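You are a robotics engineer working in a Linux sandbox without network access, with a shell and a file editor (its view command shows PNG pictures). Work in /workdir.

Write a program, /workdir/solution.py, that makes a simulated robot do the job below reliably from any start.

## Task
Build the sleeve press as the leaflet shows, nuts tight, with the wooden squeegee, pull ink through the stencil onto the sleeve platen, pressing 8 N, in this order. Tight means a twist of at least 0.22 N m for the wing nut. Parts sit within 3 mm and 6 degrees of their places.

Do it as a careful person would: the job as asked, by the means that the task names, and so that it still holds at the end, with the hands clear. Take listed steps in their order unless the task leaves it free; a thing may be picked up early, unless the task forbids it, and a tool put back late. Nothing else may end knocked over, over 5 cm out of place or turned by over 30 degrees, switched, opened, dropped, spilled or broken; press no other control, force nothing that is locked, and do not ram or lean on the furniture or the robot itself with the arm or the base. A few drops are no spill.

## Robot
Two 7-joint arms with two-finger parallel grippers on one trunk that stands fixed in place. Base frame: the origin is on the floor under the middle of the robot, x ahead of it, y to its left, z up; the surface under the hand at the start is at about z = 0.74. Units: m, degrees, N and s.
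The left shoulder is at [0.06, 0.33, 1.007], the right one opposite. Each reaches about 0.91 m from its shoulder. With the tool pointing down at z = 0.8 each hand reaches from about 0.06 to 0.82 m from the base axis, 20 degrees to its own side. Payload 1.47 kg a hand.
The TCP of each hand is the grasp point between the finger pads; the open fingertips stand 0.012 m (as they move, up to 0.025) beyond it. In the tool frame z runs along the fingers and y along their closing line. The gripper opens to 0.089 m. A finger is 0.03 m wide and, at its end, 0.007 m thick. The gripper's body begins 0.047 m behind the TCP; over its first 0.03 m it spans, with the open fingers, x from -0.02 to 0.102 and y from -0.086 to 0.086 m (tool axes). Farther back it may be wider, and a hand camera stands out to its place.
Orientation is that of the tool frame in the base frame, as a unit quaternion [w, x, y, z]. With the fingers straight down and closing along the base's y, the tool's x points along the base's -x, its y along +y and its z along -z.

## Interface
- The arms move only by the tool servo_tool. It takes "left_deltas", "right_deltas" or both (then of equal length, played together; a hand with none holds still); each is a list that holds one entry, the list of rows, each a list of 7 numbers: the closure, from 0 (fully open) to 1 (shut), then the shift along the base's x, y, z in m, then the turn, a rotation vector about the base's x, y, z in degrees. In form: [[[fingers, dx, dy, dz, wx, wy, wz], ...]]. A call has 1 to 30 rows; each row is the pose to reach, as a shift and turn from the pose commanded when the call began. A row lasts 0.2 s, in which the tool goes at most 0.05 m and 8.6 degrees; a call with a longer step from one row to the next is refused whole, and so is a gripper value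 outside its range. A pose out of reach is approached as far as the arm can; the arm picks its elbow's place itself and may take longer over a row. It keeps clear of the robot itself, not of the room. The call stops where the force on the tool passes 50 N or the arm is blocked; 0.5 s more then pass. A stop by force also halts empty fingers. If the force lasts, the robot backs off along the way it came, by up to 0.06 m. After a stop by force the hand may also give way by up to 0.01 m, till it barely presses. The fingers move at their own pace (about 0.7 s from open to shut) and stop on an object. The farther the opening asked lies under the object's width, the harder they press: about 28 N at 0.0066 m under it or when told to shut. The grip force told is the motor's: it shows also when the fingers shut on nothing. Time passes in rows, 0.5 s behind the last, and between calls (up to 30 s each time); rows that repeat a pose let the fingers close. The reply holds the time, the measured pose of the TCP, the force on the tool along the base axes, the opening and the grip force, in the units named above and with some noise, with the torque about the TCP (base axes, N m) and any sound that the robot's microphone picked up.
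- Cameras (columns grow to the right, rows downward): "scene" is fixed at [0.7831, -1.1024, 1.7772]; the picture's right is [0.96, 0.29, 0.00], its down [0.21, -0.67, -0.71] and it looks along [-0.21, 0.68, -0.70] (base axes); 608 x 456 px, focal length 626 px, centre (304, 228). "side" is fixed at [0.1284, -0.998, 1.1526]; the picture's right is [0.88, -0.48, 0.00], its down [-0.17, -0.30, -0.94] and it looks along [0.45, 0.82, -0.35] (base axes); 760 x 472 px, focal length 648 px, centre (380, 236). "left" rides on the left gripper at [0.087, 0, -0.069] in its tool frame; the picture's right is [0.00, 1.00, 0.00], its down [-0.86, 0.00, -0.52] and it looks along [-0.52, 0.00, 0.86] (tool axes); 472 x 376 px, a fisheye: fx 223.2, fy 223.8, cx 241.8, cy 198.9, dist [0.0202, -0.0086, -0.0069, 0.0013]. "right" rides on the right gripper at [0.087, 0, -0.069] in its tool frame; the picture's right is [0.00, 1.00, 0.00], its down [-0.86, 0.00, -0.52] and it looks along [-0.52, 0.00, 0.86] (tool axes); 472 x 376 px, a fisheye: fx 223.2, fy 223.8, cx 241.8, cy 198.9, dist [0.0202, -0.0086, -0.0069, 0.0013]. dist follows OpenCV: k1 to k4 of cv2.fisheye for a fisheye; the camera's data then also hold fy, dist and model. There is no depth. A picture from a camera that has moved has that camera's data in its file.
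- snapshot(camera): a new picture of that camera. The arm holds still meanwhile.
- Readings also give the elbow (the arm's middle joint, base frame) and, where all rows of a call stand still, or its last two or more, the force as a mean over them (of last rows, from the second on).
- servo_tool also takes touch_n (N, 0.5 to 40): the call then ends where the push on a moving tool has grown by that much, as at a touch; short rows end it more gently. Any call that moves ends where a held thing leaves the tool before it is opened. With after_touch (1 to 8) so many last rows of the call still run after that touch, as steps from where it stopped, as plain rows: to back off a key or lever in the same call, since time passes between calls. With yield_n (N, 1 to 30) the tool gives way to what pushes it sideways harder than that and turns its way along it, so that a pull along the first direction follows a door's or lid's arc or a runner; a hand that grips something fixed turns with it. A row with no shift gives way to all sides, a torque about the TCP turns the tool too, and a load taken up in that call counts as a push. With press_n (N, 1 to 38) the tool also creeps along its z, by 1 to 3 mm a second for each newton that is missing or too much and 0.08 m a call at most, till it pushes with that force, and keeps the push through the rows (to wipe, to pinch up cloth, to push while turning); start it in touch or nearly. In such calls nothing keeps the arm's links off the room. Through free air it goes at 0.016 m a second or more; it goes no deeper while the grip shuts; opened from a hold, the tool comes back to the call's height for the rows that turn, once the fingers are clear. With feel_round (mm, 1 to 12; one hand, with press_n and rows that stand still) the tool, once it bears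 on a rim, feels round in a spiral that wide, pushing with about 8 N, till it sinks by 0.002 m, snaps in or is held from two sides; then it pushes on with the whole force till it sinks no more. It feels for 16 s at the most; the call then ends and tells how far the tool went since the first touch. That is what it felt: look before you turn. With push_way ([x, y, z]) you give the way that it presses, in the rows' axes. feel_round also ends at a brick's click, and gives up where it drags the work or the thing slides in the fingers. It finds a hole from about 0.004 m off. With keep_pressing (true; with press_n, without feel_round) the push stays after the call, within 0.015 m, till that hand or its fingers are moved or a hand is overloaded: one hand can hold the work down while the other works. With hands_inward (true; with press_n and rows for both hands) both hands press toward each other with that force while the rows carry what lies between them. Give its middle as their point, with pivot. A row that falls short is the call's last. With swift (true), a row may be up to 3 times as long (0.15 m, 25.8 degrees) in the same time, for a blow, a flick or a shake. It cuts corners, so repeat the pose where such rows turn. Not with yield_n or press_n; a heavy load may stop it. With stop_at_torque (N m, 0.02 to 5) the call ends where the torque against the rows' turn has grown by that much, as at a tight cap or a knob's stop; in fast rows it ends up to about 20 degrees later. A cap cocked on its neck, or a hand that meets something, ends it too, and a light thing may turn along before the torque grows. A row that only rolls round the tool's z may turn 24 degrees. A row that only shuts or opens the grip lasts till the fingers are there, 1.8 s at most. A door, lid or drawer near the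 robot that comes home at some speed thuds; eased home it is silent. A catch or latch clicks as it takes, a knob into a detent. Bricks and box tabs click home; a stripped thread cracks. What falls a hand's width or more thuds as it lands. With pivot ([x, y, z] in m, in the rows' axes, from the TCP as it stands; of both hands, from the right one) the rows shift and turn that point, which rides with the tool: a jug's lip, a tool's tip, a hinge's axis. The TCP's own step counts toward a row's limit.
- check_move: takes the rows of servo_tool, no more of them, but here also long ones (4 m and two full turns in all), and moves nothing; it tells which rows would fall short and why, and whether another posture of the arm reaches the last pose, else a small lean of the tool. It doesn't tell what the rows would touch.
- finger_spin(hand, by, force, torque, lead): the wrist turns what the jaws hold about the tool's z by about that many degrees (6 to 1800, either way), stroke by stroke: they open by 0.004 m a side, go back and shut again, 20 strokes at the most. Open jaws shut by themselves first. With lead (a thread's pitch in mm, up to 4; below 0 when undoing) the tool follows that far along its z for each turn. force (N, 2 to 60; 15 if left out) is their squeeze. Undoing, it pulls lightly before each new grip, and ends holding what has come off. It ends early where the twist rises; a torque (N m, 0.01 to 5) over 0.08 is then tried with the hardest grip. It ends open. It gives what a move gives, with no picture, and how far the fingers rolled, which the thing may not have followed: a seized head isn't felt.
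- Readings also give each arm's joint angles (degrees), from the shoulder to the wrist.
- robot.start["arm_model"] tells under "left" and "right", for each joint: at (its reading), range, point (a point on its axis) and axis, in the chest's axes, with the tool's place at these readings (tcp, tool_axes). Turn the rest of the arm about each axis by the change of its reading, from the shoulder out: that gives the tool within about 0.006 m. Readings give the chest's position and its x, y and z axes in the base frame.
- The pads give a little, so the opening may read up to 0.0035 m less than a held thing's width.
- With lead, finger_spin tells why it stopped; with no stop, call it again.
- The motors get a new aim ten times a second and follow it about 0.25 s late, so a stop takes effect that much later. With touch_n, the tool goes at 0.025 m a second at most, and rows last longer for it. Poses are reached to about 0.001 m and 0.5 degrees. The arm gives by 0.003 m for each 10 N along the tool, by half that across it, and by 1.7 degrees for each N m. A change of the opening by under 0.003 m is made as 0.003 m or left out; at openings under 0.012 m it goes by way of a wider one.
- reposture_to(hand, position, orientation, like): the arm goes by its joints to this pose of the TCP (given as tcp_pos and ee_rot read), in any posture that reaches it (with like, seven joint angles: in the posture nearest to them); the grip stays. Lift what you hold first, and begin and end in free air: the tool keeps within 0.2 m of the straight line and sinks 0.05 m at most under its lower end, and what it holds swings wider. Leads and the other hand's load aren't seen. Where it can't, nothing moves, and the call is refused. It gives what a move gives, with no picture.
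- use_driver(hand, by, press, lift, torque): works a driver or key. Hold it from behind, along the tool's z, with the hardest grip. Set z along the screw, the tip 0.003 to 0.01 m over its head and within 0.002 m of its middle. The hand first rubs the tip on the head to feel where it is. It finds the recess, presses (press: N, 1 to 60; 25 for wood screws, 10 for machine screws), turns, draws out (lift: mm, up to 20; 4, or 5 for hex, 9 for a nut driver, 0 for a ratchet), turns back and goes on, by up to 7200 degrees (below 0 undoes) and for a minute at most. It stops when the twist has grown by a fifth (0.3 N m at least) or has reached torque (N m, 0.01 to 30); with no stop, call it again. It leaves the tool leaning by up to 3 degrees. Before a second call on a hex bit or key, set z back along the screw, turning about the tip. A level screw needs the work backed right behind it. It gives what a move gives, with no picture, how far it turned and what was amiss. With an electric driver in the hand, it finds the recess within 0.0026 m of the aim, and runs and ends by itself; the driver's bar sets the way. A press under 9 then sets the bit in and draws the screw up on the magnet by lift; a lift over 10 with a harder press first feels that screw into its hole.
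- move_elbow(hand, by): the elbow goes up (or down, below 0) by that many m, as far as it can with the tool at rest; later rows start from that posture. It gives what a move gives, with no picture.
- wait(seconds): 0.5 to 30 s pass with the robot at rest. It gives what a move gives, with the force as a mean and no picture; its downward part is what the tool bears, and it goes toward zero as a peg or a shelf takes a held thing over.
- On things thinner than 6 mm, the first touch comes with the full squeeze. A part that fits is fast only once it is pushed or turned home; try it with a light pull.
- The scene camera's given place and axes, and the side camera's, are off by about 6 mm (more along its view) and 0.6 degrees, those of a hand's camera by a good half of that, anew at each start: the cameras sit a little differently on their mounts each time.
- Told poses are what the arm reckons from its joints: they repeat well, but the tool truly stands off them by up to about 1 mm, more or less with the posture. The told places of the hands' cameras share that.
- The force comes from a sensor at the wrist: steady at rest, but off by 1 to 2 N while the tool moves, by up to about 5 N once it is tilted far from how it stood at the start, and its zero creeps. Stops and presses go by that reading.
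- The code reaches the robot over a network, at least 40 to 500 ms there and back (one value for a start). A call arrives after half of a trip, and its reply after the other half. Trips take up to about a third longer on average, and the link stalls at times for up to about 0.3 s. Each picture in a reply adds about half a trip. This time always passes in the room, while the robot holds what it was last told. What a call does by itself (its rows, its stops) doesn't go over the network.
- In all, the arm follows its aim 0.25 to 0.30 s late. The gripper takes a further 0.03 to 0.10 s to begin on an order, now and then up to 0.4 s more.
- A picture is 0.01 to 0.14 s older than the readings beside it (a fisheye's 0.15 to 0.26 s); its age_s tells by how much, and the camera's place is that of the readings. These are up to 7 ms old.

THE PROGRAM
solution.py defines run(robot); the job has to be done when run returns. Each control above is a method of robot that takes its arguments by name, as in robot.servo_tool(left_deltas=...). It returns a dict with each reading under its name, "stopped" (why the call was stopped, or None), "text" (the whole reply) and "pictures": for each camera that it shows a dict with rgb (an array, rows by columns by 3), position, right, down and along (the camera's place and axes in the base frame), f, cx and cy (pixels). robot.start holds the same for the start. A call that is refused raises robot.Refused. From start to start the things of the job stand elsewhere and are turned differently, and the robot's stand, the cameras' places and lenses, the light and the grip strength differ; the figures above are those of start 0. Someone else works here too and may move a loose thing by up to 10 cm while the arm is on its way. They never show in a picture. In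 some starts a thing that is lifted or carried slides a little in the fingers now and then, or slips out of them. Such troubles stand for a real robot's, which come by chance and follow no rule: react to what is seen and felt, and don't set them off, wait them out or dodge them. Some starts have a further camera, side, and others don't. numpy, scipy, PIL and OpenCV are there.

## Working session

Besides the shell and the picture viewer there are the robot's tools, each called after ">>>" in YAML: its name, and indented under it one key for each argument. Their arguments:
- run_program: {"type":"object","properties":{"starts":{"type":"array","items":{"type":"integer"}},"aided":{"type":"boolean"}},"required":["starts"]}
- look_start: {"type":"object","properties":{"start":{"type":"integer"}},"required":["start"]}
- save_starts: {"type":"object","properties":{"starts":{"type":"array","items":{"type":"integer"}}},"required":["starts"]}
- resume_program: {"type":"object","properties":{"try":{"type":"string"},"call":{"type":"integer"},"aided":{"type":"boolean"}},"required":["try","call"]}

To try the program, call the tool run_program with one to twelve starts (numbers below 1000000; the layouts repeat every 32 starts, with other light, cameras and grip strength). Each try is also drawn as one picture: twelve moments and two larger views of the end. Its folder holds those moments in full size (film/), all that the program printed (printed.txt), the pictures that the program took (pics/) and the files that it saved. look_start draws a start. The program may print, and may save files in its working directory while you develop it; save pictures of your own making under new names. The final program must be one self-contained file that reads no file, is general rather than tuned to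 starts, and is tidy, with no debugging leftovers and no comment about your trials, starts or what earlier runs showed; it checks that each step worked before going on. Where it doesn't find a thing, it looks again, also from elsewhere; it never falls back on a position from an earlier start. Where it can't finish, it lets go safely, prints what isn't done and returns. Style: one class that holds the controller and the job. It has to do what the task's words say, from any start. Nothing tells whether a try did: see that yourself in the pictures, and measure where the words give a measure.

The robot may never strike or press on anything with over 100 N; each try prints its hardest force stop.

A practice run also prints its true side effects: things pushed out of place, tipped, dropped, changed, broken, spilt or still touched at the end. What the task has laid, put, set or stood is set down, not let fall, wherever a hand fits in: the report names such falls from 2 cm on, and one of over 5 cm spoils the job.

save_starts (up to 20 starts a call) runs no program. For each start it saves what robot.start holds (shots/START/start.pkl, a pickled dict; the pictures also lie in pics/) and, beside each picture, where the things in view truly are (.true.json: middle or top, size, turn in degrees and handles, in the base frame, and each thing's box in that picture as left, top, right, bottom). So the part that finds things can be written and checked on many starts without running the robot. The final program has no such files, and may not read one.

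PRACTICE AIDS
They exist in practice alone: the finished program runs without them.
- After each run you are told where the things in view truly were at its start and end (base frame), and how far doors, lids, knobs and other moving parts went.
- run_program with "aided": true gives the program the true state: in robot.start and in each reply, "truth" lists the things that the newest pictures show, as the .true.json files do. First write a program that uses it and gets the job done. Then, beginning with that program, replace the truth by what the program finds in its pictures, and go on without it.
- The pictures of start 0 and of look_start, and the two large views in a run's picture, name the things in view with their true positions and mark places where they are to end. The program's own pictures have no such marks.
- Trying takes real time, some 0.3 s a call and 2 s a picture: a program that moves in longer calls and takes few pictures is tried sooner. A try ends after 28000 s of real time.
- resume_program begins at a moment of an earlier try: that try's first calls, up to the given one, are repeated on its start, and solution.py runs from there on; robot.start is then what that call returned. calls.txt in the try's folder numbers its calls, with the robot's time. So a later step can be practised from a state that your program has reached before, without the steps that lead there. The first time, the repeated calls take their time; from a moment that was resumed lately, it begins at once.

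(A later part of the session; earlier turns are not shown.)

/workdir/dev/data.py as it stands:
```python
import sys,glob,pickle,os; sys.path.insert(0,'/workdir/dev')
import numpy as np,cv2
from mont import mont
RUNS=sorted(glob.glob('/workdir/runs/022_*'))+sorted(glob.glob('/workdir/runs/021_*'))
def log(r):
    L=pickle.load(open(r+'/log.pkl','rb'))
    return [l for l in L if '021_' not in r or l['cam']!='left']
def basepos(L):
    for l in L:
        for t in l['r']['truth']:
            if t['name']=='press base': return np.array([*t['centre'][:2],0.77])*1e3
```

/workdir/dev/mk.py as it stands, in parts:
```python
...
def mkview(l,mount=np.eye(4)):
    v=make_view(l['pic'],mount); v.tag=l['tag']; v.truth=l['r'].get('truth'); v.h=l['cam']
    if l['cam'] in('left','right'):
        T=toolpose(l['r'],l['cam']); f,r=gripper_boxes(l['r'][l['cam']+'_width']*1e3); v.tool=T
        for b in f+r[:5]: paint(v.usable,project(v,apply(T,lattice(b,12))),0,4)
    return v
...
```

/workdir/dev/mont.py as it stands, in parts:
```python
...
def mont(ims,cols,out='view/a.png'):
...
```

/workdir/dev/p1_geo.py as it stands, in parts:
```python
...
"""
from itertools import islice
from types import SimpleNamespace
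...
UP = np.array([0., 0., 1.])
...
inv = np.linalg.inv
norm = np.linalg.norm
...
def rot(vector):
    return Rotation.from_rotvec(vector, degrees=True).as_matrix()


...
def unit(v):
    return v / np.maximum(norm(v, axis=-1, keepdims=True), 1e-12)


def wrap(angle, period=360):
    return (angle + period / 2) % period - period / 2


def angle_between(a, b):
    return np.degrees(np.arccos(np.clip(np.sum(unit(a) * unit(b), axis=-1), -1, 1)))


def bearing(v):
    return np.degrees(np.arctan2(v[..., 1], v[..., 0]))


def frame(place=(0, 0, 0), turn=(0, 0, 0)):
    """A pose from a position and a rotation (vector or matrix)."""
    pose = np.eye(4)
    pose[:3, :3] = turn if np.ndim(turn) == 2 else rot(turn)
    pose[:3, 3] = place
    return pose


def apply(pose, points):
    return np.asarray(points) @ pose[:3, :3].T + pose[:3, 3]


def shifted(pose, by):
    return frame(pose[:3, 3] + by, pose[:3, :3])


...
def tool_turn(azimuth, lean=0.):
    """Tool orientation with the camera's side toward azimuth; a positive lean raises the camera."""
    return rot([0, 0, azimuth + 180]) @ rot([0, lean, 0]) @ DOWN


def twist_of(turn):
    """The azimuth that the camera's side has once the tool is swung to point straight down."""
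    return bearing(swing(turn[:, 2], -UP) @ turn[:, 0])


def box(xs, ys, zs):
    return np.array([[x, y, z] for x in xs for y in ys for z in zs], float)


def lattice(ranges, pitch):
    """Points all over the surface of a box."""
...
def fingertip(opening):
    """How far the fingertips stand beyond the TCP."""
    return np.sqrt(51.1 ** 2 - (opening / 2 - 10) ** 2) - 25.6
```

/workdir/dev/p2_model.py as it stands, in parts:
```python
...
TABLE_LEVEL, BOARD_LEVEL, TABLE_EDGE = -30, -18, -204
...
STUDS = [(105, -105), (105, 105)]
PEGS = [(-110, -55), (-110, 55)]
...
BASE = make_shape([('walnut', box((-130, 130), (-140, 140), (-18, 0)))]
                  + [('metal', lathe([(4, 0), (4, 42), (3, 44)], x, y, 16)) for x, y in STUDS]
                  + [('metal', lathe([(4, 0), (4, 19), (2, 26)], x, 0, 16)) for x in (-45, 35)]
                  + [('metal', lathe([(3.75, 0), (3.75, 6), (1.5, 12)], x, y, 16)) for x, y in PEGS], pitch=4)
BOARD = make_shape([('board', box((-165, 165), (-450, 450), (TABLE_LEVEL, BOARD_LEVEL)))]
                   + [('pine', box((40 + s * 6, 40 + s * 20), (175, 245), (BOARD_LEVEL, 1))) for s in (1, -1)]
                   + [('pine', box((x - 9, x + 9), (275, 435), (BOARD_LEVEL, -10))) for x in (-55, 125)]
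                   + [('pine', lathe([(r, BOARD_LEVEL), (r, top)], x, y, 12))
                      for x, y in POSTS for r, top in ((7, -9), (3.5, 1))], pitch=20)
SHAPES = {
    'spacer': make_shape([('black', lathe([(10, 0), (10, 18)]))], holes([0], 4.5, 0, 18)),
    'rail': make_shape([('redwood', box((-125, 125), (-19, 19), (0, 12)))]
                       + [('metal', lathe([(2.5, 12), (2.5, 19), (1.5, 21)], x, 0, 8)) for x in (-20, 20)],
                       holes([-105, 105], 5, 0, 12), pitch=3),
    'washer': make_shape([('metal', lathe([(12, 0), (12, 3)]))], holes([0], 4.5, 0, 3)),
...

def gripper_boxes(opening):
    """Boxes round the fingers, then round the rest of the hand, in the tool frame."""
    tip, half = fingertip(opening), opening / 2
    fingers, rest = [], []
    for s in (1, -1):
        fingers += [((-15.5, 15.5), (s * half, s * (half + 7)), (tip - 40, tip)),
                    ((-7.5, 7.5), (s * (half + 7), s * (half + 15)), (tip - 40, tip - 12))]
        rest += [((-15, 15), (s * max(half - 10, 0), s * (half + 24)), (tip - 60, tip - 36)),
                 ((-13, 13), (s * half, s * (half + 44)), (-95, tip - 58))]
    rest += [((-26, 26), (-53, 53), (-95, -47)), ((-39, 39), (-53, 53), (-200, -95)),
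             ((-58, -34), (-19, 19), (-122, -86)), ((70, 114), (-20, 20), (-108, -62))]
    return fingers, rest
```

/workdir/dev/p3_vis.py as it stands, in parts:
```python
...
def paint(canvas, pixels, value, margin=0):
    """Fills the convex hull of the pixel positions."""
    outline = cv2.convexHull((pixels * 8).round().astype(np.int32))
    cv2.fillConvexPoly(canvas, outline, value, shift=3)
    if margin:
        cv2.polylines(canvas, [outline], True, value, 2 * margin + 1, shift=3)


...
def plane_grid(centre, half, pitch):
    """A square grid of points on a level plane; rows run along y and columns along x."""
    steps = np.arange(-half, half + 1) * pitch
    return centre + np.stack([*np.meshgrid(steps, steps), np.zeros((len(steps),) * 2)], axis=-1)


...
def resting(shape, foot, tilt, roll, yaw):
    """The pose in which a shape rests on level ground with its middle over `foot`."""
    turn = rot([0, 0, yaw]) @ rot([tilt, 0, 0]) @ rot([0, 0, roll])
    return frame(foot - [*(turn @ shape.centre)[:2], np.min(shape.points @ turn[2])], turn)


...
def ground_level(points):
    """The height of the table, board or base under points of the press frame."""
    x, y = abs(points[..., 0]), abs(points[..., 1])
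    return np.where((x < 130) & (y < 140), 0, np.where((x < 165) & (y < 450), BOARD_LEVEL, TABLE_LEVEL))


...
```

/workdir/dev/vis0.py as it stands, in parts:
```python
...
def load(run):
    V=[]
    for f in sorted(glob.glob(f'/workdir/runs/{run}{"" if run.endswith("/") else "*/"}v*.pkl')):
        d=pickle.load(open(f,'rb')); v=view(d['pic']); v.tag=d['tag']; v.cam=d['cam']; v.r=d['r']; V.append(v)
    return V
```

```bash
cd /workdir/dev
sed -i 's/p\[1-4\]_/p[1-5]_/' mk.py
python - <<'E'
s=open('p1_geo.py').read().replace('from itertools import islice','from functools import lru_cache\nfrom itertools import islice, product'); open('p1_geo.py','w').write(s)
s=open('p2_model.py').read()
s=s.replace('''def gripper_boxes(opening):
    """Boxes round the fingers, then round the rest of the hand, in the tool frame."""
    tip, half = fingertip(opening), opening / 2
    fingers, rest = [], []
    for s in (1, -1):
        fingers += [((-15.5, 15.5), (s * half, s * (half + 7)), (tip - 40, tip)),''','''def gripper_boxes(narrowest, widest):
    """Boxes in the tool frame round the fingers as they move between two openings, then round the rest of the hand."""
    tip, half = fingertip(narrowest), widest / 2
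    fingers, rest = [], []
    for s in (1, -1):
        fingers += [((-15.5, 15.5), (s * narrowest / 2, s * (half + 7)), (tip - 40, tip)),''')
s+='''

@lru_cache(maxsize=64)
def gripper_points(narrowest, widest):
    """Points on the fingers, then on the rest of the hand and wherever the wrist may be, in the tool frame."""
    fingers, rest = gripper_boxes(narrowest, widest)
    wrist = [rot([0, 0, a]) @ ([WRIST_OFFSET, 0, -WRIST_HEIGHT] + rot([0, b, 0]) @ [45, 0, 0])
             for a in range(-125, 126, 10) for b in range(0, 360, 30)]
    return np.vstack([lattice(b, 4) for b in fingers]), np.vstack([lattice(b, 12) for b in rest] + [wrist])
'''
s=s.replace("def gripper_boxes","OPEN, WRIST_HEIGHT, WRIST_OFFSET = 88.8, 247, 76\nCAMERA = np.array([87., 0, -69])\n\n\ndef gripper_boxes")
open('p2_model.py','w').write(s)
s=open('mk.py').read().replace("gripper_boxes(l['r'][l['cam']+'_width']*1e3)","gripper_boxes(*[l['r'][l['cam']+'_width']*1e3]*2)"); open('mk.py','w').write(s)
E
cat > p4_plan.py <<'E'


# ---------------------------------------------------------------- planning

SAFE_LEVEL = 72
MAP_CORNER, MAP_CELL, MAP_SIZE = np.array([-300., -640]), 2, (640, 380)
ROUND = range(0, 180, 15)

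# How to hold an upright part: (turns of the closing line about the part's z, width, middle of the grip, how far the
# fingertips go below that middle).
UPRIGHT_HOLDS = {
    'spacer': [(ROUND, 20, (0, 0, 9), 6)],
    'rail': [([0], 38, (x, 0, 7), 5) for x in range(-80, 81, 20)],
    'washer': [(ROUND, 24, (0, 0, 1.5), 3)],
    'nut': [([0], 3, (0, 0, 16), 4.5)],
    'fork': [([0], 16, (0, 0, 11), 8), ([90], 58, (0, 0, 11), 8)],
    'riser': [([0], 36, (x, 0, 9), 7) for x in range(-30, 31, 15)],
    'platen': [([0], 56, (x, 0, 7), 5) for x in range(-45, 46, 15)],
    'pad': [(ROUND, 30, (0, 0, 19), 11)],
    'screen': [([0], 18, (0, y, 10), 7) for y in (-66, 66)],
    'squeegee': [([0], 22, (0, 0, 58), 18)],
}
# How to hold a lying part: (the part's axis along which the fingers close, or None for across a round part, width,
# the middle of the grip on the part's z, how far the fingertips go below that middle).
LYING_HOLDS = {
    'spacer': [(None, 20, 9, 8), (2, 18, 9, 8)],
    'nut': [(0, 38, 13.5, 14), (2, 20, 10, 6)],
    'fork': [(0, 58, 11, 6), (2, 23, 11.5, 6)],
    'pad': [(None, 30, 17, 11)],
    'squeegee': [(0, 56, 55, 9)],
}


def tilt_of(pose):
    return angle_between(pose[:3, 2], UP)


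def height_maps(base, things):
    """How high things stand over the press frame: exactly, with a narrow margin round them and with a wide one."""
    heights = np.full(MAP_SIZE, TABLE_LEVEL, np.float32)
    solids = [apply(inv(base) @ pose, solid) for shape, pose in [(BOARD, base), (BASE, base), *things]
              for solid in shape.solids]
    for solid in sorted(solids, key=lambda solid: solid[:, 2].max()):
        paint(heights, (solid[:, :2] - MAP_CORNER) / MAP_CELL, round(solid[:, 2].max(), 1))
    y, x = np.indices(MAP_SIZE, np.float32) * MAP_CELL + np.float32(MAP_CORNER[::-1, None, None])
    leaflet = np.where(abs(y) < 330, TABLE_LEVEL + 1.4 * (x - 195), TABLE_LEVEL)
    heights = np.maximum.reduce([heights, leaflet, np.where(abs(y) > 560, 20, leaflet)])
    return SimpleNamespace(base=base, back=inv(base), exact=heights, narrow=cv2.dilate(heights, disc(2)),
                           wide=cv2.dilate(heights, disc(8)))


def disc(radius):
    return cv2.getStructuringElement(cv2.MORPH_ELLIPSE, (2 * round(radius / MAP_CELL) + 1,) * 2)


def height_under(heights, points):
    cells = ((points[:, :2] - MAP_CORNER) / MAP_CELL).round().astype(int).clip(0, np.array(MAP_SIZE[::-1]) - 1)
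    return heights[cells[:, 1], cells[:, 0]]


def sunk(heights, pose, points):
    """How far the points, at a pose in the press frame, would have to rise to clear a height map."""
    points = apply(pose, points)
    return np.max(height_under(heights, points) - points[:, 2])


def hand_sunk(ground, tool, width):
    """How far a hand that grips a width would have to rise: for its fingers, for its body, and to have ample room."""
    fingers, rest = gripper_points(width, opening_for(width))
    tool = ground.back @ tool
    return sunk(ground.narrow, tool, fingers), sunk(ground.wide, tool, rest) + 3, sunk(ground.wide, tool, fingers)


def opening_for(width):
    return max(width + 9, 14)


def holds(name, pose):
    """The ways to hold a part: (frame of the grip with y along the closing line, width, depth, contact points, cost)."""
    if tilt_of(pose) < 35:
        for turns, width, middle, depth in UPRIGHT_HOLDS[name]:
            for turn in turns:
                yield pose @ frame(middle, turn * UP), width, depth, [apply(pose, middle)], abs(middle[0]) / 40
        return
    for axis, width, middle, depth in LYING_HOLDS.get(name, []):
        line = np.cross(UP, pose[:3, 2]) if axis is None else pose[:3, axis]
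        point = apply(pose, UP * middle)
        contacts = [point + s * width / 2 * unit(line) for s in (1, -1)]
        for share in (0, 0.5, 1) if name == 'nut' else (1,):
            y = unit(line * [1, 1, share])
            x = unit(np.cross(y, UP))
            if abs(y[2]) < 0.6:
                yield frame(point, np.transpose([x, y, np.cross(x, y)])), width, depth, contacts, 4 * abs(y[2])


def grasps(name, pose, ground):
    """Tool poses that hold a part well and touch nothing else."""
    upright = tilt_of(pose) < 35
    leans = (0, 7, 14, 21, 28, -7, -14, -21) if upright else (0, -7, -14, -20, -26, 10, 20)
    shifts = (0, -8, 8) if upright else range(-12, 13, 2)
    for (grip, width, depth, contacts, cost), azimuth, lean in product(holds(name, pose), (0, 180), leans):
        turn = tool_turn(azimuth, lean)
        past = max((depth - 15.5 * abs(turn[2, 0])) / -turn[2, 2], 2.5) - fingertip(width)
        for shift in shifts:
            tool = grip @ frame(turn[:, 2] * past + [shift, 0, 0], turn)
            fingers, body, ample = hand_sunk(ground, tool, width)
            rise = max(0, fingers + 0.6, body)
            tool = shifted(tool, UP * rise)
            x, _, z = apply(inv(tool), contacts).T
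            cover = min(15.5 - abs(x).max(), fingertip(width) - z.max())
            if cover > 1.2:
                yield SimpleNamespace(tool=tool, width=width, lean=lean, in_part=inv(pose) @ tool,
                                      grounded=fingers - rise > -1.2,
                                      cost=cost + 0.8 * max(0, 4 - cover) + 1.5 * (ample > max(rise, fingers + 0.5))
                                      + (0.08 * abs(lean) + 0.1 * abs(shift) + 0.3 * rise) * upright)


def wrist_distance(shoulder, tool):
    x, y, z = (shoulder - tool[:3, 3]) @ tool[:3, :3]
    return np.hypot(np.hypot(x, y) - WRIST_OFFSET, z + WRIST_HEIGHT)


def winding(shoulder, tool):
    """Roughly how far the wrist is rolled from the middle of its range."""
    return wrap(twist_of(tool[:3, :3]) - bearing(tool[:3, 3] - shoulder))


def strain(shoulder, tool, base):
    """A cost for how near a tool pose, and the way down to it, come to the arm's limits."""
    above = shifted(tool, UP * max(0, base[2, 3] + SAFE_LEVEL + 28 - tool[2, 3]))
    low, high = wrist_distance(shoulder, tool), wrist_distance(shoulder, above)
    if max(low, high) > 646 or low < 95:
        return np.inf
    return (max(0, high - 620) / 8 + max(0, 160 - low) / 15 + max(0, abs(winding(shoulder, tool)) - 100) / 30)


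def fittings(shoulder, name, options, goals, ground):
    """Plans that take a part straight to one of the goal poses."""
    for grasp in options:
        places = [(strain(shoulder, goal @ grasp.in_part, ground.base), k) for k, goal in enumerate(goals)]
        for cost, k in sorted(places)[:2]:
            place = goals[k] @ grasp.in_part
            if cost < np.inf and max(hand_sunk(ground, place, grasp.width)[:2]) < (5 if name == 'washer' else 0):
                yield SimpleNamespace(grasp=grasp, goal=goals[k], place=place, cost=grasp.cost + cost)


def free_spots(name, ground):
    """Places on the base or the board with level, free ground round them."""
    radius = SHAPES[name].radius
    around = disc(radius + 17 if radius < 50 else 22)
    level = cv2.dilate(ground.exact, around) - cv2.erode(ground.exact, around) < 0.5
    spots = box(range(-140, 141, 20), range(-420, 421, 20), [0])
    spots[:, 2] = ground_level(spots)
    return apply(ground.base, spots[height_under(level, spots)
                                    & (abs(height_under(ground.exact, spots) - spots[:, 2]) < 0.5)])


def set_down_turns(name, grasp):
    """The leans with which a held part can be set down, each with a cost that favours leaving it upright."""
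    for lean in (grasp.lean, 46, 52, 58, 64, 69):
        turn = tool_turn(0, lean)
        pose = frame(turn=turn) @ inv(grasp.in_part)
        tilt = min(tilt_of(pose), 180 - tilt_of(pose)) if name == 'spacer' else tilt_of(pose)
        drop = np.min(apply(pose, SHAPES[name].points)[:, 2]) - turn[2, 2] * fingertip(grasp.width) + 15.5 * abs(turn[2, 0])
        if drop < 14 or lean == grasp.lean:
            stands = tilt < (3 if name == 'squeegee' else 27)
            yield lean, (0.002 * tilt ** 2 if stands else 9 + 0.03 * tilt) + 0.03 * abs(lean) + 0.15 * max(0, drop)


def set_downs(shoulder, name, grasp, lean, spots, ground):
    """Tool poses that put a held part down on one of the spots."""
    shape = SHAPES[name]
    held = apply(inv(grasp.in_part), shape.edge)
    middle = apply(inv(grasp.in_part), shape.centre)
    for spot in spots:
        outward = bearing(spot - shoulder)
        azimuths = outward + np.array([90, -90, 65, -65, 115, -115] if lean > 40 else [0, 45, -45, 90, -90])
        if shape.radius > 50:
            azimuths = bearing(ground.base[:3, 0]) + np.array([90, -90, 0])
        for azimuth in azimuths:
            turn = tool_turn(azimuth, lean)
            lowest = min(np.min(held @ turn[2]), np.min(gripper_points(grasp.width, grasp.width)[0] @ turn[2]))
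            tool = frame(spot - [*(turn @ middle)[:2], lowest], turn)
            if strain(shoulder, tool, ground.base) < 2.5:
                _, body, ample = hand_sunk(ground, tool, grasp.width)
                if max(body, ample, sunk(ground.wide, ground.back @ tool, held)) < 1.5:
                    yield tool
                    break


def stagings(shoulder, name, options, spots, ground):
    """Plans that set a part down on one of the spots, upright if they can; the best first."""
    ways = sorted(((grasp.cost + cost, k, lean) for k, grasp in enumerate(options)
                   for lean, cost in set_down_turns(name, grasp)))
    tried = {}
    for cost, k, lean in ways:
        kind = lean, options[k].lean, options[k].width
        tried[kind] = tried.get(kind, 0) + 1
        if tried[kind] <= 2:
            for place in islice(set_downs(shoulder, name, options[k], lean, spots, ground), 0, 7, 6):
                yield SimpleNamespace(grasp=options[k], goal=None, place=place, cost=cost)
E
cat > t25.py <<'E'
from mk import *
import json,time
SH={'left':np.array([60.,330,1007]),'right':np.array([60.,-330,1007])}
def truthparts(s):
    T={}
    for f in sorted(glob.glob(f'/workdir/shots/{s}/pics/*.true.json')):
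        t=json.load(open(f)); t=t if isinstance(t,list) else t.get('things',t)
        for x in t: T[(x['name'],tuple(np.round(x['centre'],3)))]=x
    T=list(T.values()); b=[x for x in T if x['name']=='press base'][0]; B=frame([b['centre'][0]*1e3,b['centre'][1]*1e3,770]); P=[]
    for t in T:
        k=t['name'].split()[-1]
        if k not in SHAPES: continue
        S=SHAPES[k]; c=np.array(t['centre'])*1e3; y=t['yaw']; ti=t['tilt']; y0=y+(90 if k in('riser','platen','screen') else 0)
        if ti<1: R=rot([0,0,y0])
        elif k in('nut','fork','pad','spacer') and ti>45: R=rot([0,0,y])@rot([ti,0,0])
        else:
            def gap(R):
                p=apply(inv(B)@frame(c-R@S.centre,R),S.edge); return np.min(p[:,2]-ground_level(p))
            R=max([rot(ti*np.array([np.cos(a),np.sin(a),0]))@rot([0,0,y0]) for a in np.arange(72)*np.pi/36],key=gap)
        P.append(SimpleNamespace(name=k,pose=frame(c-R@S.centre,R)))
    return B,P
STEPS=[('spacer',[(x,y,0) for x,y in STUDS],range(0,360,30)),('rail',[(105,0,18)],(90,270)),('washer',[(x,y,30) for x,y in STUDS],range(0,360,30)),('nut',[(x,y,40) for x,y in STUDS],range(0,360,30)),('fork',[(105,0,30)],(90,270)),('riser',[(-5,0,0)],(0,180)),('platen',[(-5,0,17)],(0,180)),('pad',[(x,y,0) for x,y in PEGS],range(0,360,30)),('screen',[(-5,0,30)],(0,)),('squeegee',[(63,0,31)],(90,270))]
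if __name__=='__main__':
  for s in range(int(sys.argv[1]),32,2):
    B,P=truthparts(s); o=[]; t0=time.time()
    for name,places,yaws in STEPS:
        places=list(places)
        for part in [p for p in P if p.name==name]:
            if not places: break
            txt=name[:4]+':'
            for it in range(4):
                g=height_maps(B,[(SHAPES[p.name],p.pose) for p in P if p is not part]); G=list(grasps(name,part.pose,g))
                opts={h:[SimpleNamespace(**{**vars(x),'cost':x.cost+strain(SH[h],x.tool,B)}) for x in G if strain(SH[h],x.tool,B)<np.inf] for h in SH}
                goals=[B@frame(p,[0,0,y]) for p in places for y in yaws]
                F=[(f.cost,h,f) for h in SH for f in fittings(SH[h],name,sorted(opts[h],key=lambda x:x.cost)[:150],goals,g)] if tilt_of(part.pose)<35 else []
                if F:
                    c,h,f=min(F,key=lambda x:x[0]); txt+='%s%d(%.0f)'%(h[0].upper(),f.grasp.lean,c); part.pose=f.goal; places.remove(min(places,key=lambda p:norm(apply(B,p)-f.goal[:3,3]))); break
                gp=apply(B,places[0]); ih=min(SH,key=lambda h:norm(SH[h]-gp))
                sp=sorted([x for x in free_spots(name,g) if 260<norm((x-SH[ih])[:2])<670],key=lambda x:norm(x-gp)+norm(x-part.pose[:3,3]))
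                F=[(f.cost,h,f) for h in SH for f in islice(stagings(SH[h],name,opts[h],sp,g),1)]
                if not F: txt+='**FAIL(%d,%d,%d,%d)'%(len(G),len(opts['left']),len(opts['right']),len(sp)); part.pose=goals[0]; places.pop(0); break
                c,h,f=min(F,key=lambda x:x[0]); Q=f.place@inv(f.grasp.in_part); ti=tilt_of(Q)
                if name=='spacer': ti=min(ti,180-ti)
                txt+='%s%d>%.0f/%.0f(%.0f),'%(h[0],f.grasp.lean,angle_between(f.place[:3,2],-UP),ti,c)
                cen=apply(Q,SHAPES[name].centre); cen[2]=770+ground_level(apply(inv(B),cen)); part.pose=resting(SHAPES[name],cen,0 if ti<30 else 90,0,bearing(Q[:3,0]))
            o.append(txt)
    print(s,'%.0fs'%(time.time()-t0),len(P),' '.join(o),flush=True)
E
time (timeout 560 python t25.py 0 > /tmp/a.txt 2>&1 & timeout 560 python t25.py 1 > /tmp/b.txt 2>&1; wait); cat /tmp/a.txt /tmp/b.txt
```

```text
0 11s 14 spac:r0>0/0(0),r0>0/0(0),r0>0/0(0),r0>0/0(0), spac:r0>0/0(0),r0>0/0(0),r0>0/0(0),r0>0/0(0), rail:R7(3) wash:R0(2) wash:R0(2) nut:r-7>69/14(4),R0(0) nut:r-7>69/14(2),L0(0) fork:l-7>69/14(4),R0(0) rise:R0(0) plat:R0(0) pad:l-26>58/6(2),L0(0) pad:l-26>58/6(2),L0(0) scre:L0(0) sque:L0(0)
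2 12s 14 spac:r0>0/0(0),r0>0/0(0),r0>0/0(0),r0>0/0(0), spac:r0>0/0(0),r0>0/0(0),r0>0/0(0),r0>0/0(0), rail:R0(0) wash:R0(2) wash:R0(2) nut:r-7>69/14(3),R0(0) nut:r-7>69/14(2),L0(0) fork:l-7>69/14(3),L0(0) rise:L0(0) plat:L0(0) pad:l-26>46/18(4),L0(0) pad:**FAIL(0,0,0,81) scre:L0(0) sque:L0(0)
4 11s 14 spac:l-14>64/12(3),l0>0/0(0),l0>0/0(0),l0>0/0(0), spac:l0>0/0(0),l0>0/0(0),l0>0/0(0),l0>0/0(0), rail:R0(0) wash:R0(2) wash:R14(4) nut:r-7>69/14(3),R0(0) nut:**FAIL(0,0,0,56) fork:l0>69/22(6),L0(0) rise:R0(0) plat:L0(0) pad:l-26>58/6(2),L0(0) pad:l-26>58/8(2),L0(0) scre:L0(0) sque:L0(0)
6 10s 14 spac:l-7>69/14(3),l0>0/0(0),l0>0/0(0),l0>0/0(0), spac:r0>0/0(0),r0>0/0(0),r0>0/0(0),r0>0/0(0), rail:R0(0) wash:R0(2) wash:R14(4) nut:r-7>69/14(2),L0(0) nut:r-7>69/14(5),L0(0) fork:l-20>69/16(7),L0(0) rise:R0(0) plat:L0(0) pad:l-26>58/6(2),L0(0) pad:l-7>69/14(2),L0(0) scre:L0(0) sque:L0(0)
8 9s 14 spac:r0>0/0(0),r0>0/0(0),r0>0/0(0),r0>0/0(0), spac:r0>0/0(0),r0>0/0(0),r0>0/0(0),r0>0/0(0), rail:R0(2) wash:R0(2) wash:R14(5) nut:r-7>69/14(4),L0(0) nut:r-14>64/12(3),R0(0) fork:r-7>69/14(4),L7(1) rise:R0(0) plat:R0(0) pad:l-26>58/6(2),L0(0) pad:l-14>69/7(4),L0(0) scre:L0(0) sque:L0(0)
10 8s 14 spac:r0>0/0(0),r0>0/0(0),r0>0/0(0),r0>0/0(0), spac:r-7>69/14(4),r0>0/0(0),r0>0/0(0),r0>0/0(0), rail:R0(4) wash:R0(3) wash:R14(6) nut:r-7>69/14(3),R0(1) nut:r-7>69/14(4),L7(2) fork:l-26>58/19(4),R14(1) rise:R0(0) plat:R0(0) pad:**FAIL(0,0,0,110) pad:r-26>58/6(3),L0(0) scre:L0(0) sque:L21(2)
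12 9s 14 spac:r0>0/0(0),r0>0/0(0),r0>0/0(0),r0>0/0(0), spac:r0>0/0(0),r0>0/0(0),r0>0/0(0),r0>0/0(0), rail:R0(0) wash:R0(2) wash:R0(3) nut:r-7>69/14(2),R0(0) nut:r-7>69/14(3),L0(0) fork:l0>0/90(12),l-7>69/14(3),L0(0) rise:R0(0) plat:R0(0) pad:l-26>46/18(3),L0(0) pad:l-26>58/6(2),L0(0) scre:L0(0) sque:L0(0)
14 11s 14 spac:r0>0/0(0),l0>0/0(0),l0>0/0(0),l0>0/0(0), spac:l0>0/0(0),l0>0/0(0),l0>0/0(0),l0>0/0(0), rail:R7(5) wash:R7(3) wash:r0>0/0(3),**FAIL(0,0,0,98) nut:r-7>69/14(2),L0(0) nut:l0>0/89(13),l-7>69/14(2),L0(1) fork:l-7>69/14(5),L0(0) rise:R0(0) plat:L0(0) pad:l-26>58/6(2),L0(0) pad:l-26>58/6(2),L0(0) scre:L0(0) sque:L0(0)
16 12s 14 spac:l0>0/0(0),l0>0/0(0),l0>0/0(0),l0>0/0(0), spac:r0>0/0(0),l0>0/0(0),l0>0/0(0),l0>0/0(0), rail:R0(2) wash:R0(2) wash:r0>0/0(3),**FAIL(0,0,0,143) nut:l-7>69/14(2),L0(0) nut:r-7>69/14(3),L0(0) fork:l-7>69/14(3),L0(0) rise:R0(0) plat:L0(4) pad:l-26>58/6(2),L0(0) pad:r-26>58/6(3),L0(0) scre:L0(0) sque:L0(0)
18 13s 14 spac:l0>0/0(0),l0>0/0(0),l0>0/0(0),l0>0/0(0), spac:l0>0/0(0),l0>0/0(0),l0>0/0(0),l0>0/0(0), rail:R0(0) wash:R0(2) wash:R0(2) nut:l-7>69/14(2),L0(0) nut:r-7>69/14(2),L0(0) fork:R0(1) rise:R0(0) plat:L0(0) pad:l-7>69/14(5),L0(0) pad:l-7>69/14(4),L0(0) scre:L0(0) sque:L0(0)
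20 10s 14 spac:r0>0/0(0),r0>0/0(0),r0>0/0(0),r0>0/0(0), spac:r0>0/0(0),r0>0/0(0),r0>0/0(0),r0>0/0(0), rail:R0(0) wash:R0(2) wash:R0(2) nut:r-26>46/18(8),R0(0) nut:r-7>69/14(3),L0(0) fork:r-26>46/18(4),L0(0) rise:R0(0) plat:R0(0) pad:l-26>58/6(2),L0(0) pad:l-7>69/14(2),L0(0) scre:L0(0) sque:L0(0)
22 7s 14 spac:**FAIL(0,0,0,121) spac:r0>0/0(0),l0>0/0(0),l0>0/0(0),l0>0/0(0), rail:R0(2) wash:R0(2) wash:R14(5) nut:r-7>69/14(2),R0(0) nut:r-7>69/14(3),L0(0) fork:l-7>69/14(3),L7(1) rise:R0(0) plat:R0(0) pad:l-26>58/6(2),L0(0) pad:L0(0) scre:L0(0) sque:L0(0)
24 8s 14 spac:r-7>69/14(2),r0>0/0(0),r0>0/0(0),r0>0/0(0), spac:r0>0/0(0),r0>0/0(0),r0>0/0(0),r0>0/0(0), rail:R0(1) wash:R0(2) wash:R14(5) nut:r-7>69/14(4),R0(0) nut:r-26>46/18(3),L0(0) fork:l0>69/21(4),L7(1) rise:R0(0) plat:R0(0) pad:r-26>58/6(2),L0(0) pad:L0(1) scre:L0(0) sque:L0(0)
26 8s 14 spac:r0>0/0(0),r0>0/0(0),r0>0/0(0),r0>0/0(0), spac:r0>0/0(0),r0>0/0(0),r0>0/0(0),r0>0/0(0), rail:R0(1) wash:R0(2) wash:R14(5) nut:r-7>69/14(2),R0(0) nut:r-7>69/14(4),L0(0) fork:l0>69/21(7),L7(1) rise:R0(0) plat:R0(0) pad:l-20>64/6(2),L0(0) pad:l-26>58/6(3),L0(0) scre:L0(0) sque:L0(0)
28 9s 14 spac:l-14>64/12(3),r0>0/0(0),r0>0/0(0),r0>0/0(0), spac:r-26>46/18(3),l0>0/0(0),l0>0/0(0),l0>0/0(0), rail:R14(6) wash:R7(3) wash:r0>0/0(3),**FAIL(0,0,0,75) nut:r-7>69/14(5),R7(2) nut:r-7>69/14(2),L0(2) fork:l-7>69/14(4),L14(1) rise:R0(0) plat:R0(1) pad:l-26>58/6(2),L0(0) pad:l-14>14/90(16),l-26>58/6(3),L0(0) scre:L0(0) sque:L7(1)
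30 10s 14 spac:r0>0/0(0),r0>0/0(0),r0>0/0(0),r0>0/0(0), spac:r0>0/0(0),r0>0/0(0),r0>0/0(0),r0>0/0(0), rail:R0(0) wash:R0(2) wash:R7(3) nut:r-26>69/24(6),R0(0) nut:r-7>69/14(2),L0(0) fork:l0>69/21(5),L0(0) rise:R0(0) plat:R0(0) pad:r0>69/21(3),L0(0) pad:l-26>58/6(2),L0(0) scre:L0(0) sque:L0(0)
1 9s 14 spac:r0>0/0(0),r0>0/0(0),r0>0/0(0),r0>0/0(0), spac:r-14>64/12(3),r0>0/0(0),r0>0/0(0),r0>0/0(0), rail:R0(1) wash:R0(2) wash:R14(5) nut:**FAIL(0,0,0,78) nut:r-7>69/14(2),L0(0) fork:l-7>69/14(4),L7(1) rise:R0(0) plat:R0(0) pad:l-7>69/14(4),L0(0) pad:l-26>58/6(2),L0(0) scre:L0(0) sque:L0(0)
3 11s 14 spac:l0>0/0(0),l0>0/0(0),l0>0/0(0),l0>0/0(0), spac:r0>0/0(0),r0>0/0(0),r0>0/0(0),r0>0/0(0), rail:R0(0) wash:R0(2) wash:R7(3) nut:**FAIL(0,0,0,74) nut:l-7>69/14(2),L0(0) fork:r-26>46/18(4),L0(0) rise:R0(1) plat:L0(0) pad:l-26>58/6(2),L0(0) pad:l-26>58/6(2),L0(0) scre:L0(0) sque:L0(0)
5 9s 14 spac:r0>0/0(0),r0>0/0(0),r0>0/0(0),r0>0/0(0), spac:r0>0/0(0),r0>0/0(0),r0>0/0(0),r0>0/0(0), rail:R0(0) wash:R0(2) wash:R14(3) nut:r-7>69/14(2),R0(0) nut:r-7>69/14(2),L0(0) fork:l-20>69/14(5),R0(0) rise:R0(0) plat:R0(0) pad:l-26>58/6(2),L0(0) pad:r-26>58/8(3),L0(0) scre:L0(0) sque:L0(0)
7 10s 14 spac:r0>0/0(0),r0>0/0(0),r0>0/0(0),r0>0/0(0), spac:l0>0/0(1),l0>0/0(0),l0>0/0(0),l0>0/0(0), rail:R0(2) wash:R0(2) wash:r0>0/0(3),**FAIL(0,0,0,109) nut:r-7>69/14(2),R0(0) nut:l-7>69/14(2),L0(0) fork:l0>69/21(6),L0(0) rise:R0(0) plat:R0(0) pad:l-26>52/12(3),L0(0) pad:l-26>58/6(4),L0(0) scre:L0(0) sque:L0(0)
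9 11s 14 spac:r0>0/0(0),r0>0/0(0),r0>0/0(0),r0>0/0(0), spac:l0>0/0(0),l0>0/0(0),l0>0/0(0),l0>0/0(0), rail:R0(0) wash:R0(2) wash:R14(4) nut:r-7>69/14(2),R0(0) nut:r-7>69/14(2),L0(0) fork:l-7>69/14(3),L0(0) rise:R0(0) plat:L0(0) pad:r-14>69/7(4),L0(0) pad:l0>69/21(3),L0(0) scre:L0(0) sque:L0(0)
11 11s 14 spac:r0>69/21(4),l0>0/0(0),l0>0/0(0),l0>0/0(0), spac:l0>0/0(0),l0>0/0(0),l0>0/0(0),l0>0/0(0), rail:R0(1) wash:R0(2) wash:R7(3) nut:r-7>69/14(2),R0(0) nut:r-7>69/14(2),L0(0) fork:l-26>46/18(5),L0(0) rise:R0(0) plat:L0(0) pad:l-7>69/14(4),L0(0) pad:l-26>58/6(2),L0(0) scre:L0(0) sque:L0(0)
13 8s 14 spac:l0>0/0(0),l0>0/0(0),l0>0/0(0),l0>0/0(0), spac:r-26>46/18(6),l0>0/0(0),l0>0/0(0),l0>0/0(0), rail:R7(5) wash:R7(3) wash:r0>0/0(3),**FAIL(0,0,0,110) nut:r-7>69/14(3),L0(0) nut:r-7>69/14(2),L0(1) fork:L0(1) rise:R0(0) plat:L0(0) pad:**FAIL(0,0,0,52) pad:l-26>58/6(2),L0(0) scre:L0(0) sque:L0(0)
15 11s 14 spac:l0>0/0(0),l0>0/0(0),l0>0/0(0),l0>0/0(0), spac:r0>0/0(0),r0>0/0(0),r0>0/0(0),r0>0/0(0), rail:R0(3) wash:R0(2) wash:R14(4) nut:r-7>69/14(2),R0(0) nut:r0>69/21(3),L0(0) fork:l-7>69/14(3),L0(0) rise:R0(0) plat:L0(0) pad:r-20>46/1(1),L0(0) pad:l-26>58/6(4),L0(0) scre:L0(0) sque:L0(0)
17 8s 14 spac:r0>0/0(0),r0>0/0(0),r0>0/0(0),r0>0/0(0), spac:r0>0/0(0),r0>0/0(0),r0>0/0(0),r0>0/0(0), rail:R0(2) wash:R0(2) wash:R14(4) nut:r-7>69/14(2),R0(0) nut:r0>0/90(15),r-7>69/14(2),L14(2) fork:l-7>69/14(5),R7(1) rise:R0(0) plat:R0(0) pad:l-20>64/6(3),L0(0) pad:l-7>69/14(2),L0(0) scre:L0(0) sque:R7(1)
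19 7s 14 spac:r0>0/0(0),r0>0/0(0),r0>0/0(0),r0>0/0(0), spac:r0>0/0(0),r0>0/0(0),r0>0/0(0),r0>0/0(0), rail:R21(5) wash:R7(3) wash:r0>0/0(3),**FAIL(0,0,0,85) nut:**FAIL(0,0,0,64) nut:**FAIL(0,0,0,56) fork:l-7>69/14(4),L14(1) rise:R0(0) plat:R0(0) pad:l-26>58/6(4),L0(0) pad:l-26>58/6(2),L0(0) scre:L0(0) sque:L7(1)
21 9s 14 spac:r0>0/0(0),r0>0/0(0),r0>0/0(0),r0>0/0(0), spac:l0>0/0(0),l0>0/0(0),l0>0/0(0),l0>0/0(0), rail:R0(2) wash:R0(2) wash:r0>0/0(3),**FAIL(0,0,0,101) nut:r-26>69/24(6),R0(0) nut:r-7>69/14(3),L0(0) fork:l-7>69/14(3),L0(0) rise:R0(0) plat:R0(0) pad:r-14>69/7(3),L0(0) pad:l-26>58/6(2),L0(0) scre:L0(0) sque:L0(0)
23 10s 14 spac:l-26>46/18(3),l0>0/0(0),l0>0/0(0),l0>0/0(0), spac:r0>0/0(0),r0>0/0(0),r0>0/0(0),r0>0/0(0), rail:R0(3) wash:R0(2) wash:r0>0/0(3),**FAIL(0,0,0,109) nut:r-7>69/14(2),R0(0) nut:**FAIL(0,0,0,79) fork:l0>69/21(7),L0(0) rise:R0(0) plat:R0(0) pad:l-26>58/6(4),L0(0) pad:l-26>58/6(2),L0(0) scre:L0(0) sque:L0(0)
25 10s 14 spac:l0>0/0(0),l0>0/0(0),l0>0/0(0),l0>0/0(0), spac:r0>0/0(0),r0>0/0(0),r0>0/0(0),r0>0/0(0), rail:R0(2) wash:R0(2) wash:r0>0/0(3),**FAIL(0,0,0,108) nut:r-7>69/14(2),R0(0) nut:r-7>69/14(5),L0(0) fork:l-20>52/18(4),L0(0) rise:R0(0) plat:R0(0) pad:l-26>58/6(2),L0(0) pad:l-26>58/6(3),L0(0) scre:L0(0) sque:L0(0)
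27 11s 14 spac:l0>0/0(0),l0>0/0(0),l0>0/0(0),l0>0/0(0), spac:r-26>46/18(5),r0>0/0(0),r0>0/0(0),r0>0/0(0), rail:R7(3) wash:R0(2) wash:R0(2) nut:r-7>69/14(2),R0(0) nut:r-20>52/18(4),L0(0) fork:r-7>69/24(4),L0(0) rise:R0(0) plat:R0(0) pad:l-7>69/14(5),L0(0) pad:l-26>52/12(2),L0(0) scre:L0(0) sque:L0(0)
29 12s 14 spac:l0>0/0(0),l0>0/0(0),l0>0/0(0),l0>0/0(0), spac:r0>0/0(0),r0>0/0(0),r0>0/0(0),r0>0/0(0), rail:R0(2) wash:R0(2) wash:R0(2) nut:**FAIL(0,0,0,71) nut:l-26>46/18(3),L0(0) fork:l-7>69/14(5),L0(0) rise:R0(0) plat:L0(0) pad:l-26>58/6(3),L0(0) pad:l-20>64/6(2),L0(0) scre:L0(0) sque:R0(0)
31 13s 14 spac:l0>0/0(0),l0>0/0(0),l0>0/0(0),l0>0/0(0), spac:r0>0/0(0),r0>0/0(0),r0>0/0(0),r0>0/0(0), rail:R0(0) wash:R0(2) wash:R7(3) nut:r-7>69/14(2),L0(0) nut:l-7>69/14(4),L0(0) fork:l-7>69/14(3),L0(0) rise:R0(0) plat:L0(0) pad:l-26>46/18(4),L0(0) pad:l-26>46/18(4),L0(0) scre:L0(0) sque:L0(0)
real	2m41.650s
user	5m16.082s
sys	0m0.145s
```

```bash
cd /workdir/dev; python - <<'E'
s=open('p2_model.py').read().replace("(s * max(half - 10, 0), s * (half + 24))","(s * half, s * (half + 24))"); open('p2_model.py','w').write(s)
s=open('p4_plan.py').read()
s=s.replace("""        past = max((depth - 15.5 * abs(turn[2, 0])) / -turn[2, 2], 2.5) - fingertip(width)
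        for shift in shifts:
            tool = grip @ frame(turn[:, 2] * past + [shift, 0, 0], turn)
""","""        for shift in shifts:
            past = max((depth - 15.5 * abs(turn[2, 0]) + shift * turn[2, 0]) / -turn[2, 2], 3)
            tool = grip @ frame(turn @ [shift, 0, past - fingertip(width)], turn)
""").replace("'washer': [(ROUND, 24, (0, 0, 1.5), 3)]","'washer': [(ROUND, 24, (0, 0, 2.2), 3.7)]")
open('p4_plan.py','w').write(s)
E
cat > t26.py <<'E'
from t25 import *
ims=[]
for s,name in[(2,'pad'),(4,'nut'),(10,'pad'),(22,'spacer'),(1,'nut'),(3,'nut'),(19,'nut'),(23,'nut'),(29,'nut'),(13,'pad')]:
    B,P=truthparts(s)
    for part in[p for p in P if p.name==name]:
        order=[n for n,_,_ in STEPS]
        g=height_maps(B,[(SHAPES[p.name],p.pose) for p in P if p is not part and order.index(p.name)>=order.index(name)])
        if list(grasps(name,part.pose,g)): continue
        c=apply(inv(B)@part.pose,SHAPES[name].centre); grid=plane_grid(c,150,.5)
        im=cv2.applyColorMap(((height_under(g.exact,grid.reshape(-1,3)).reshape(301,301)+35)*3.5).clip(0,255).astype('uint8'),cv2.COLORMAP_TURBO)
        for p in apply(inv(B)@part.pose,SHAPES[name].edge): cv2.circle(im,tuple(((p[:2]-c[:2])*2+150).astype(int)),0,(255,255,255))
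        cv2.putText(im,'%d %s t%.0f z%.0f'%(s,name,tilt_of(part.pose),c[2]),(3,15),0,.5,(255,255,255)); ims.append(im)
mont(ims,6)
E
python t26.py
```

```text
(no output)
```

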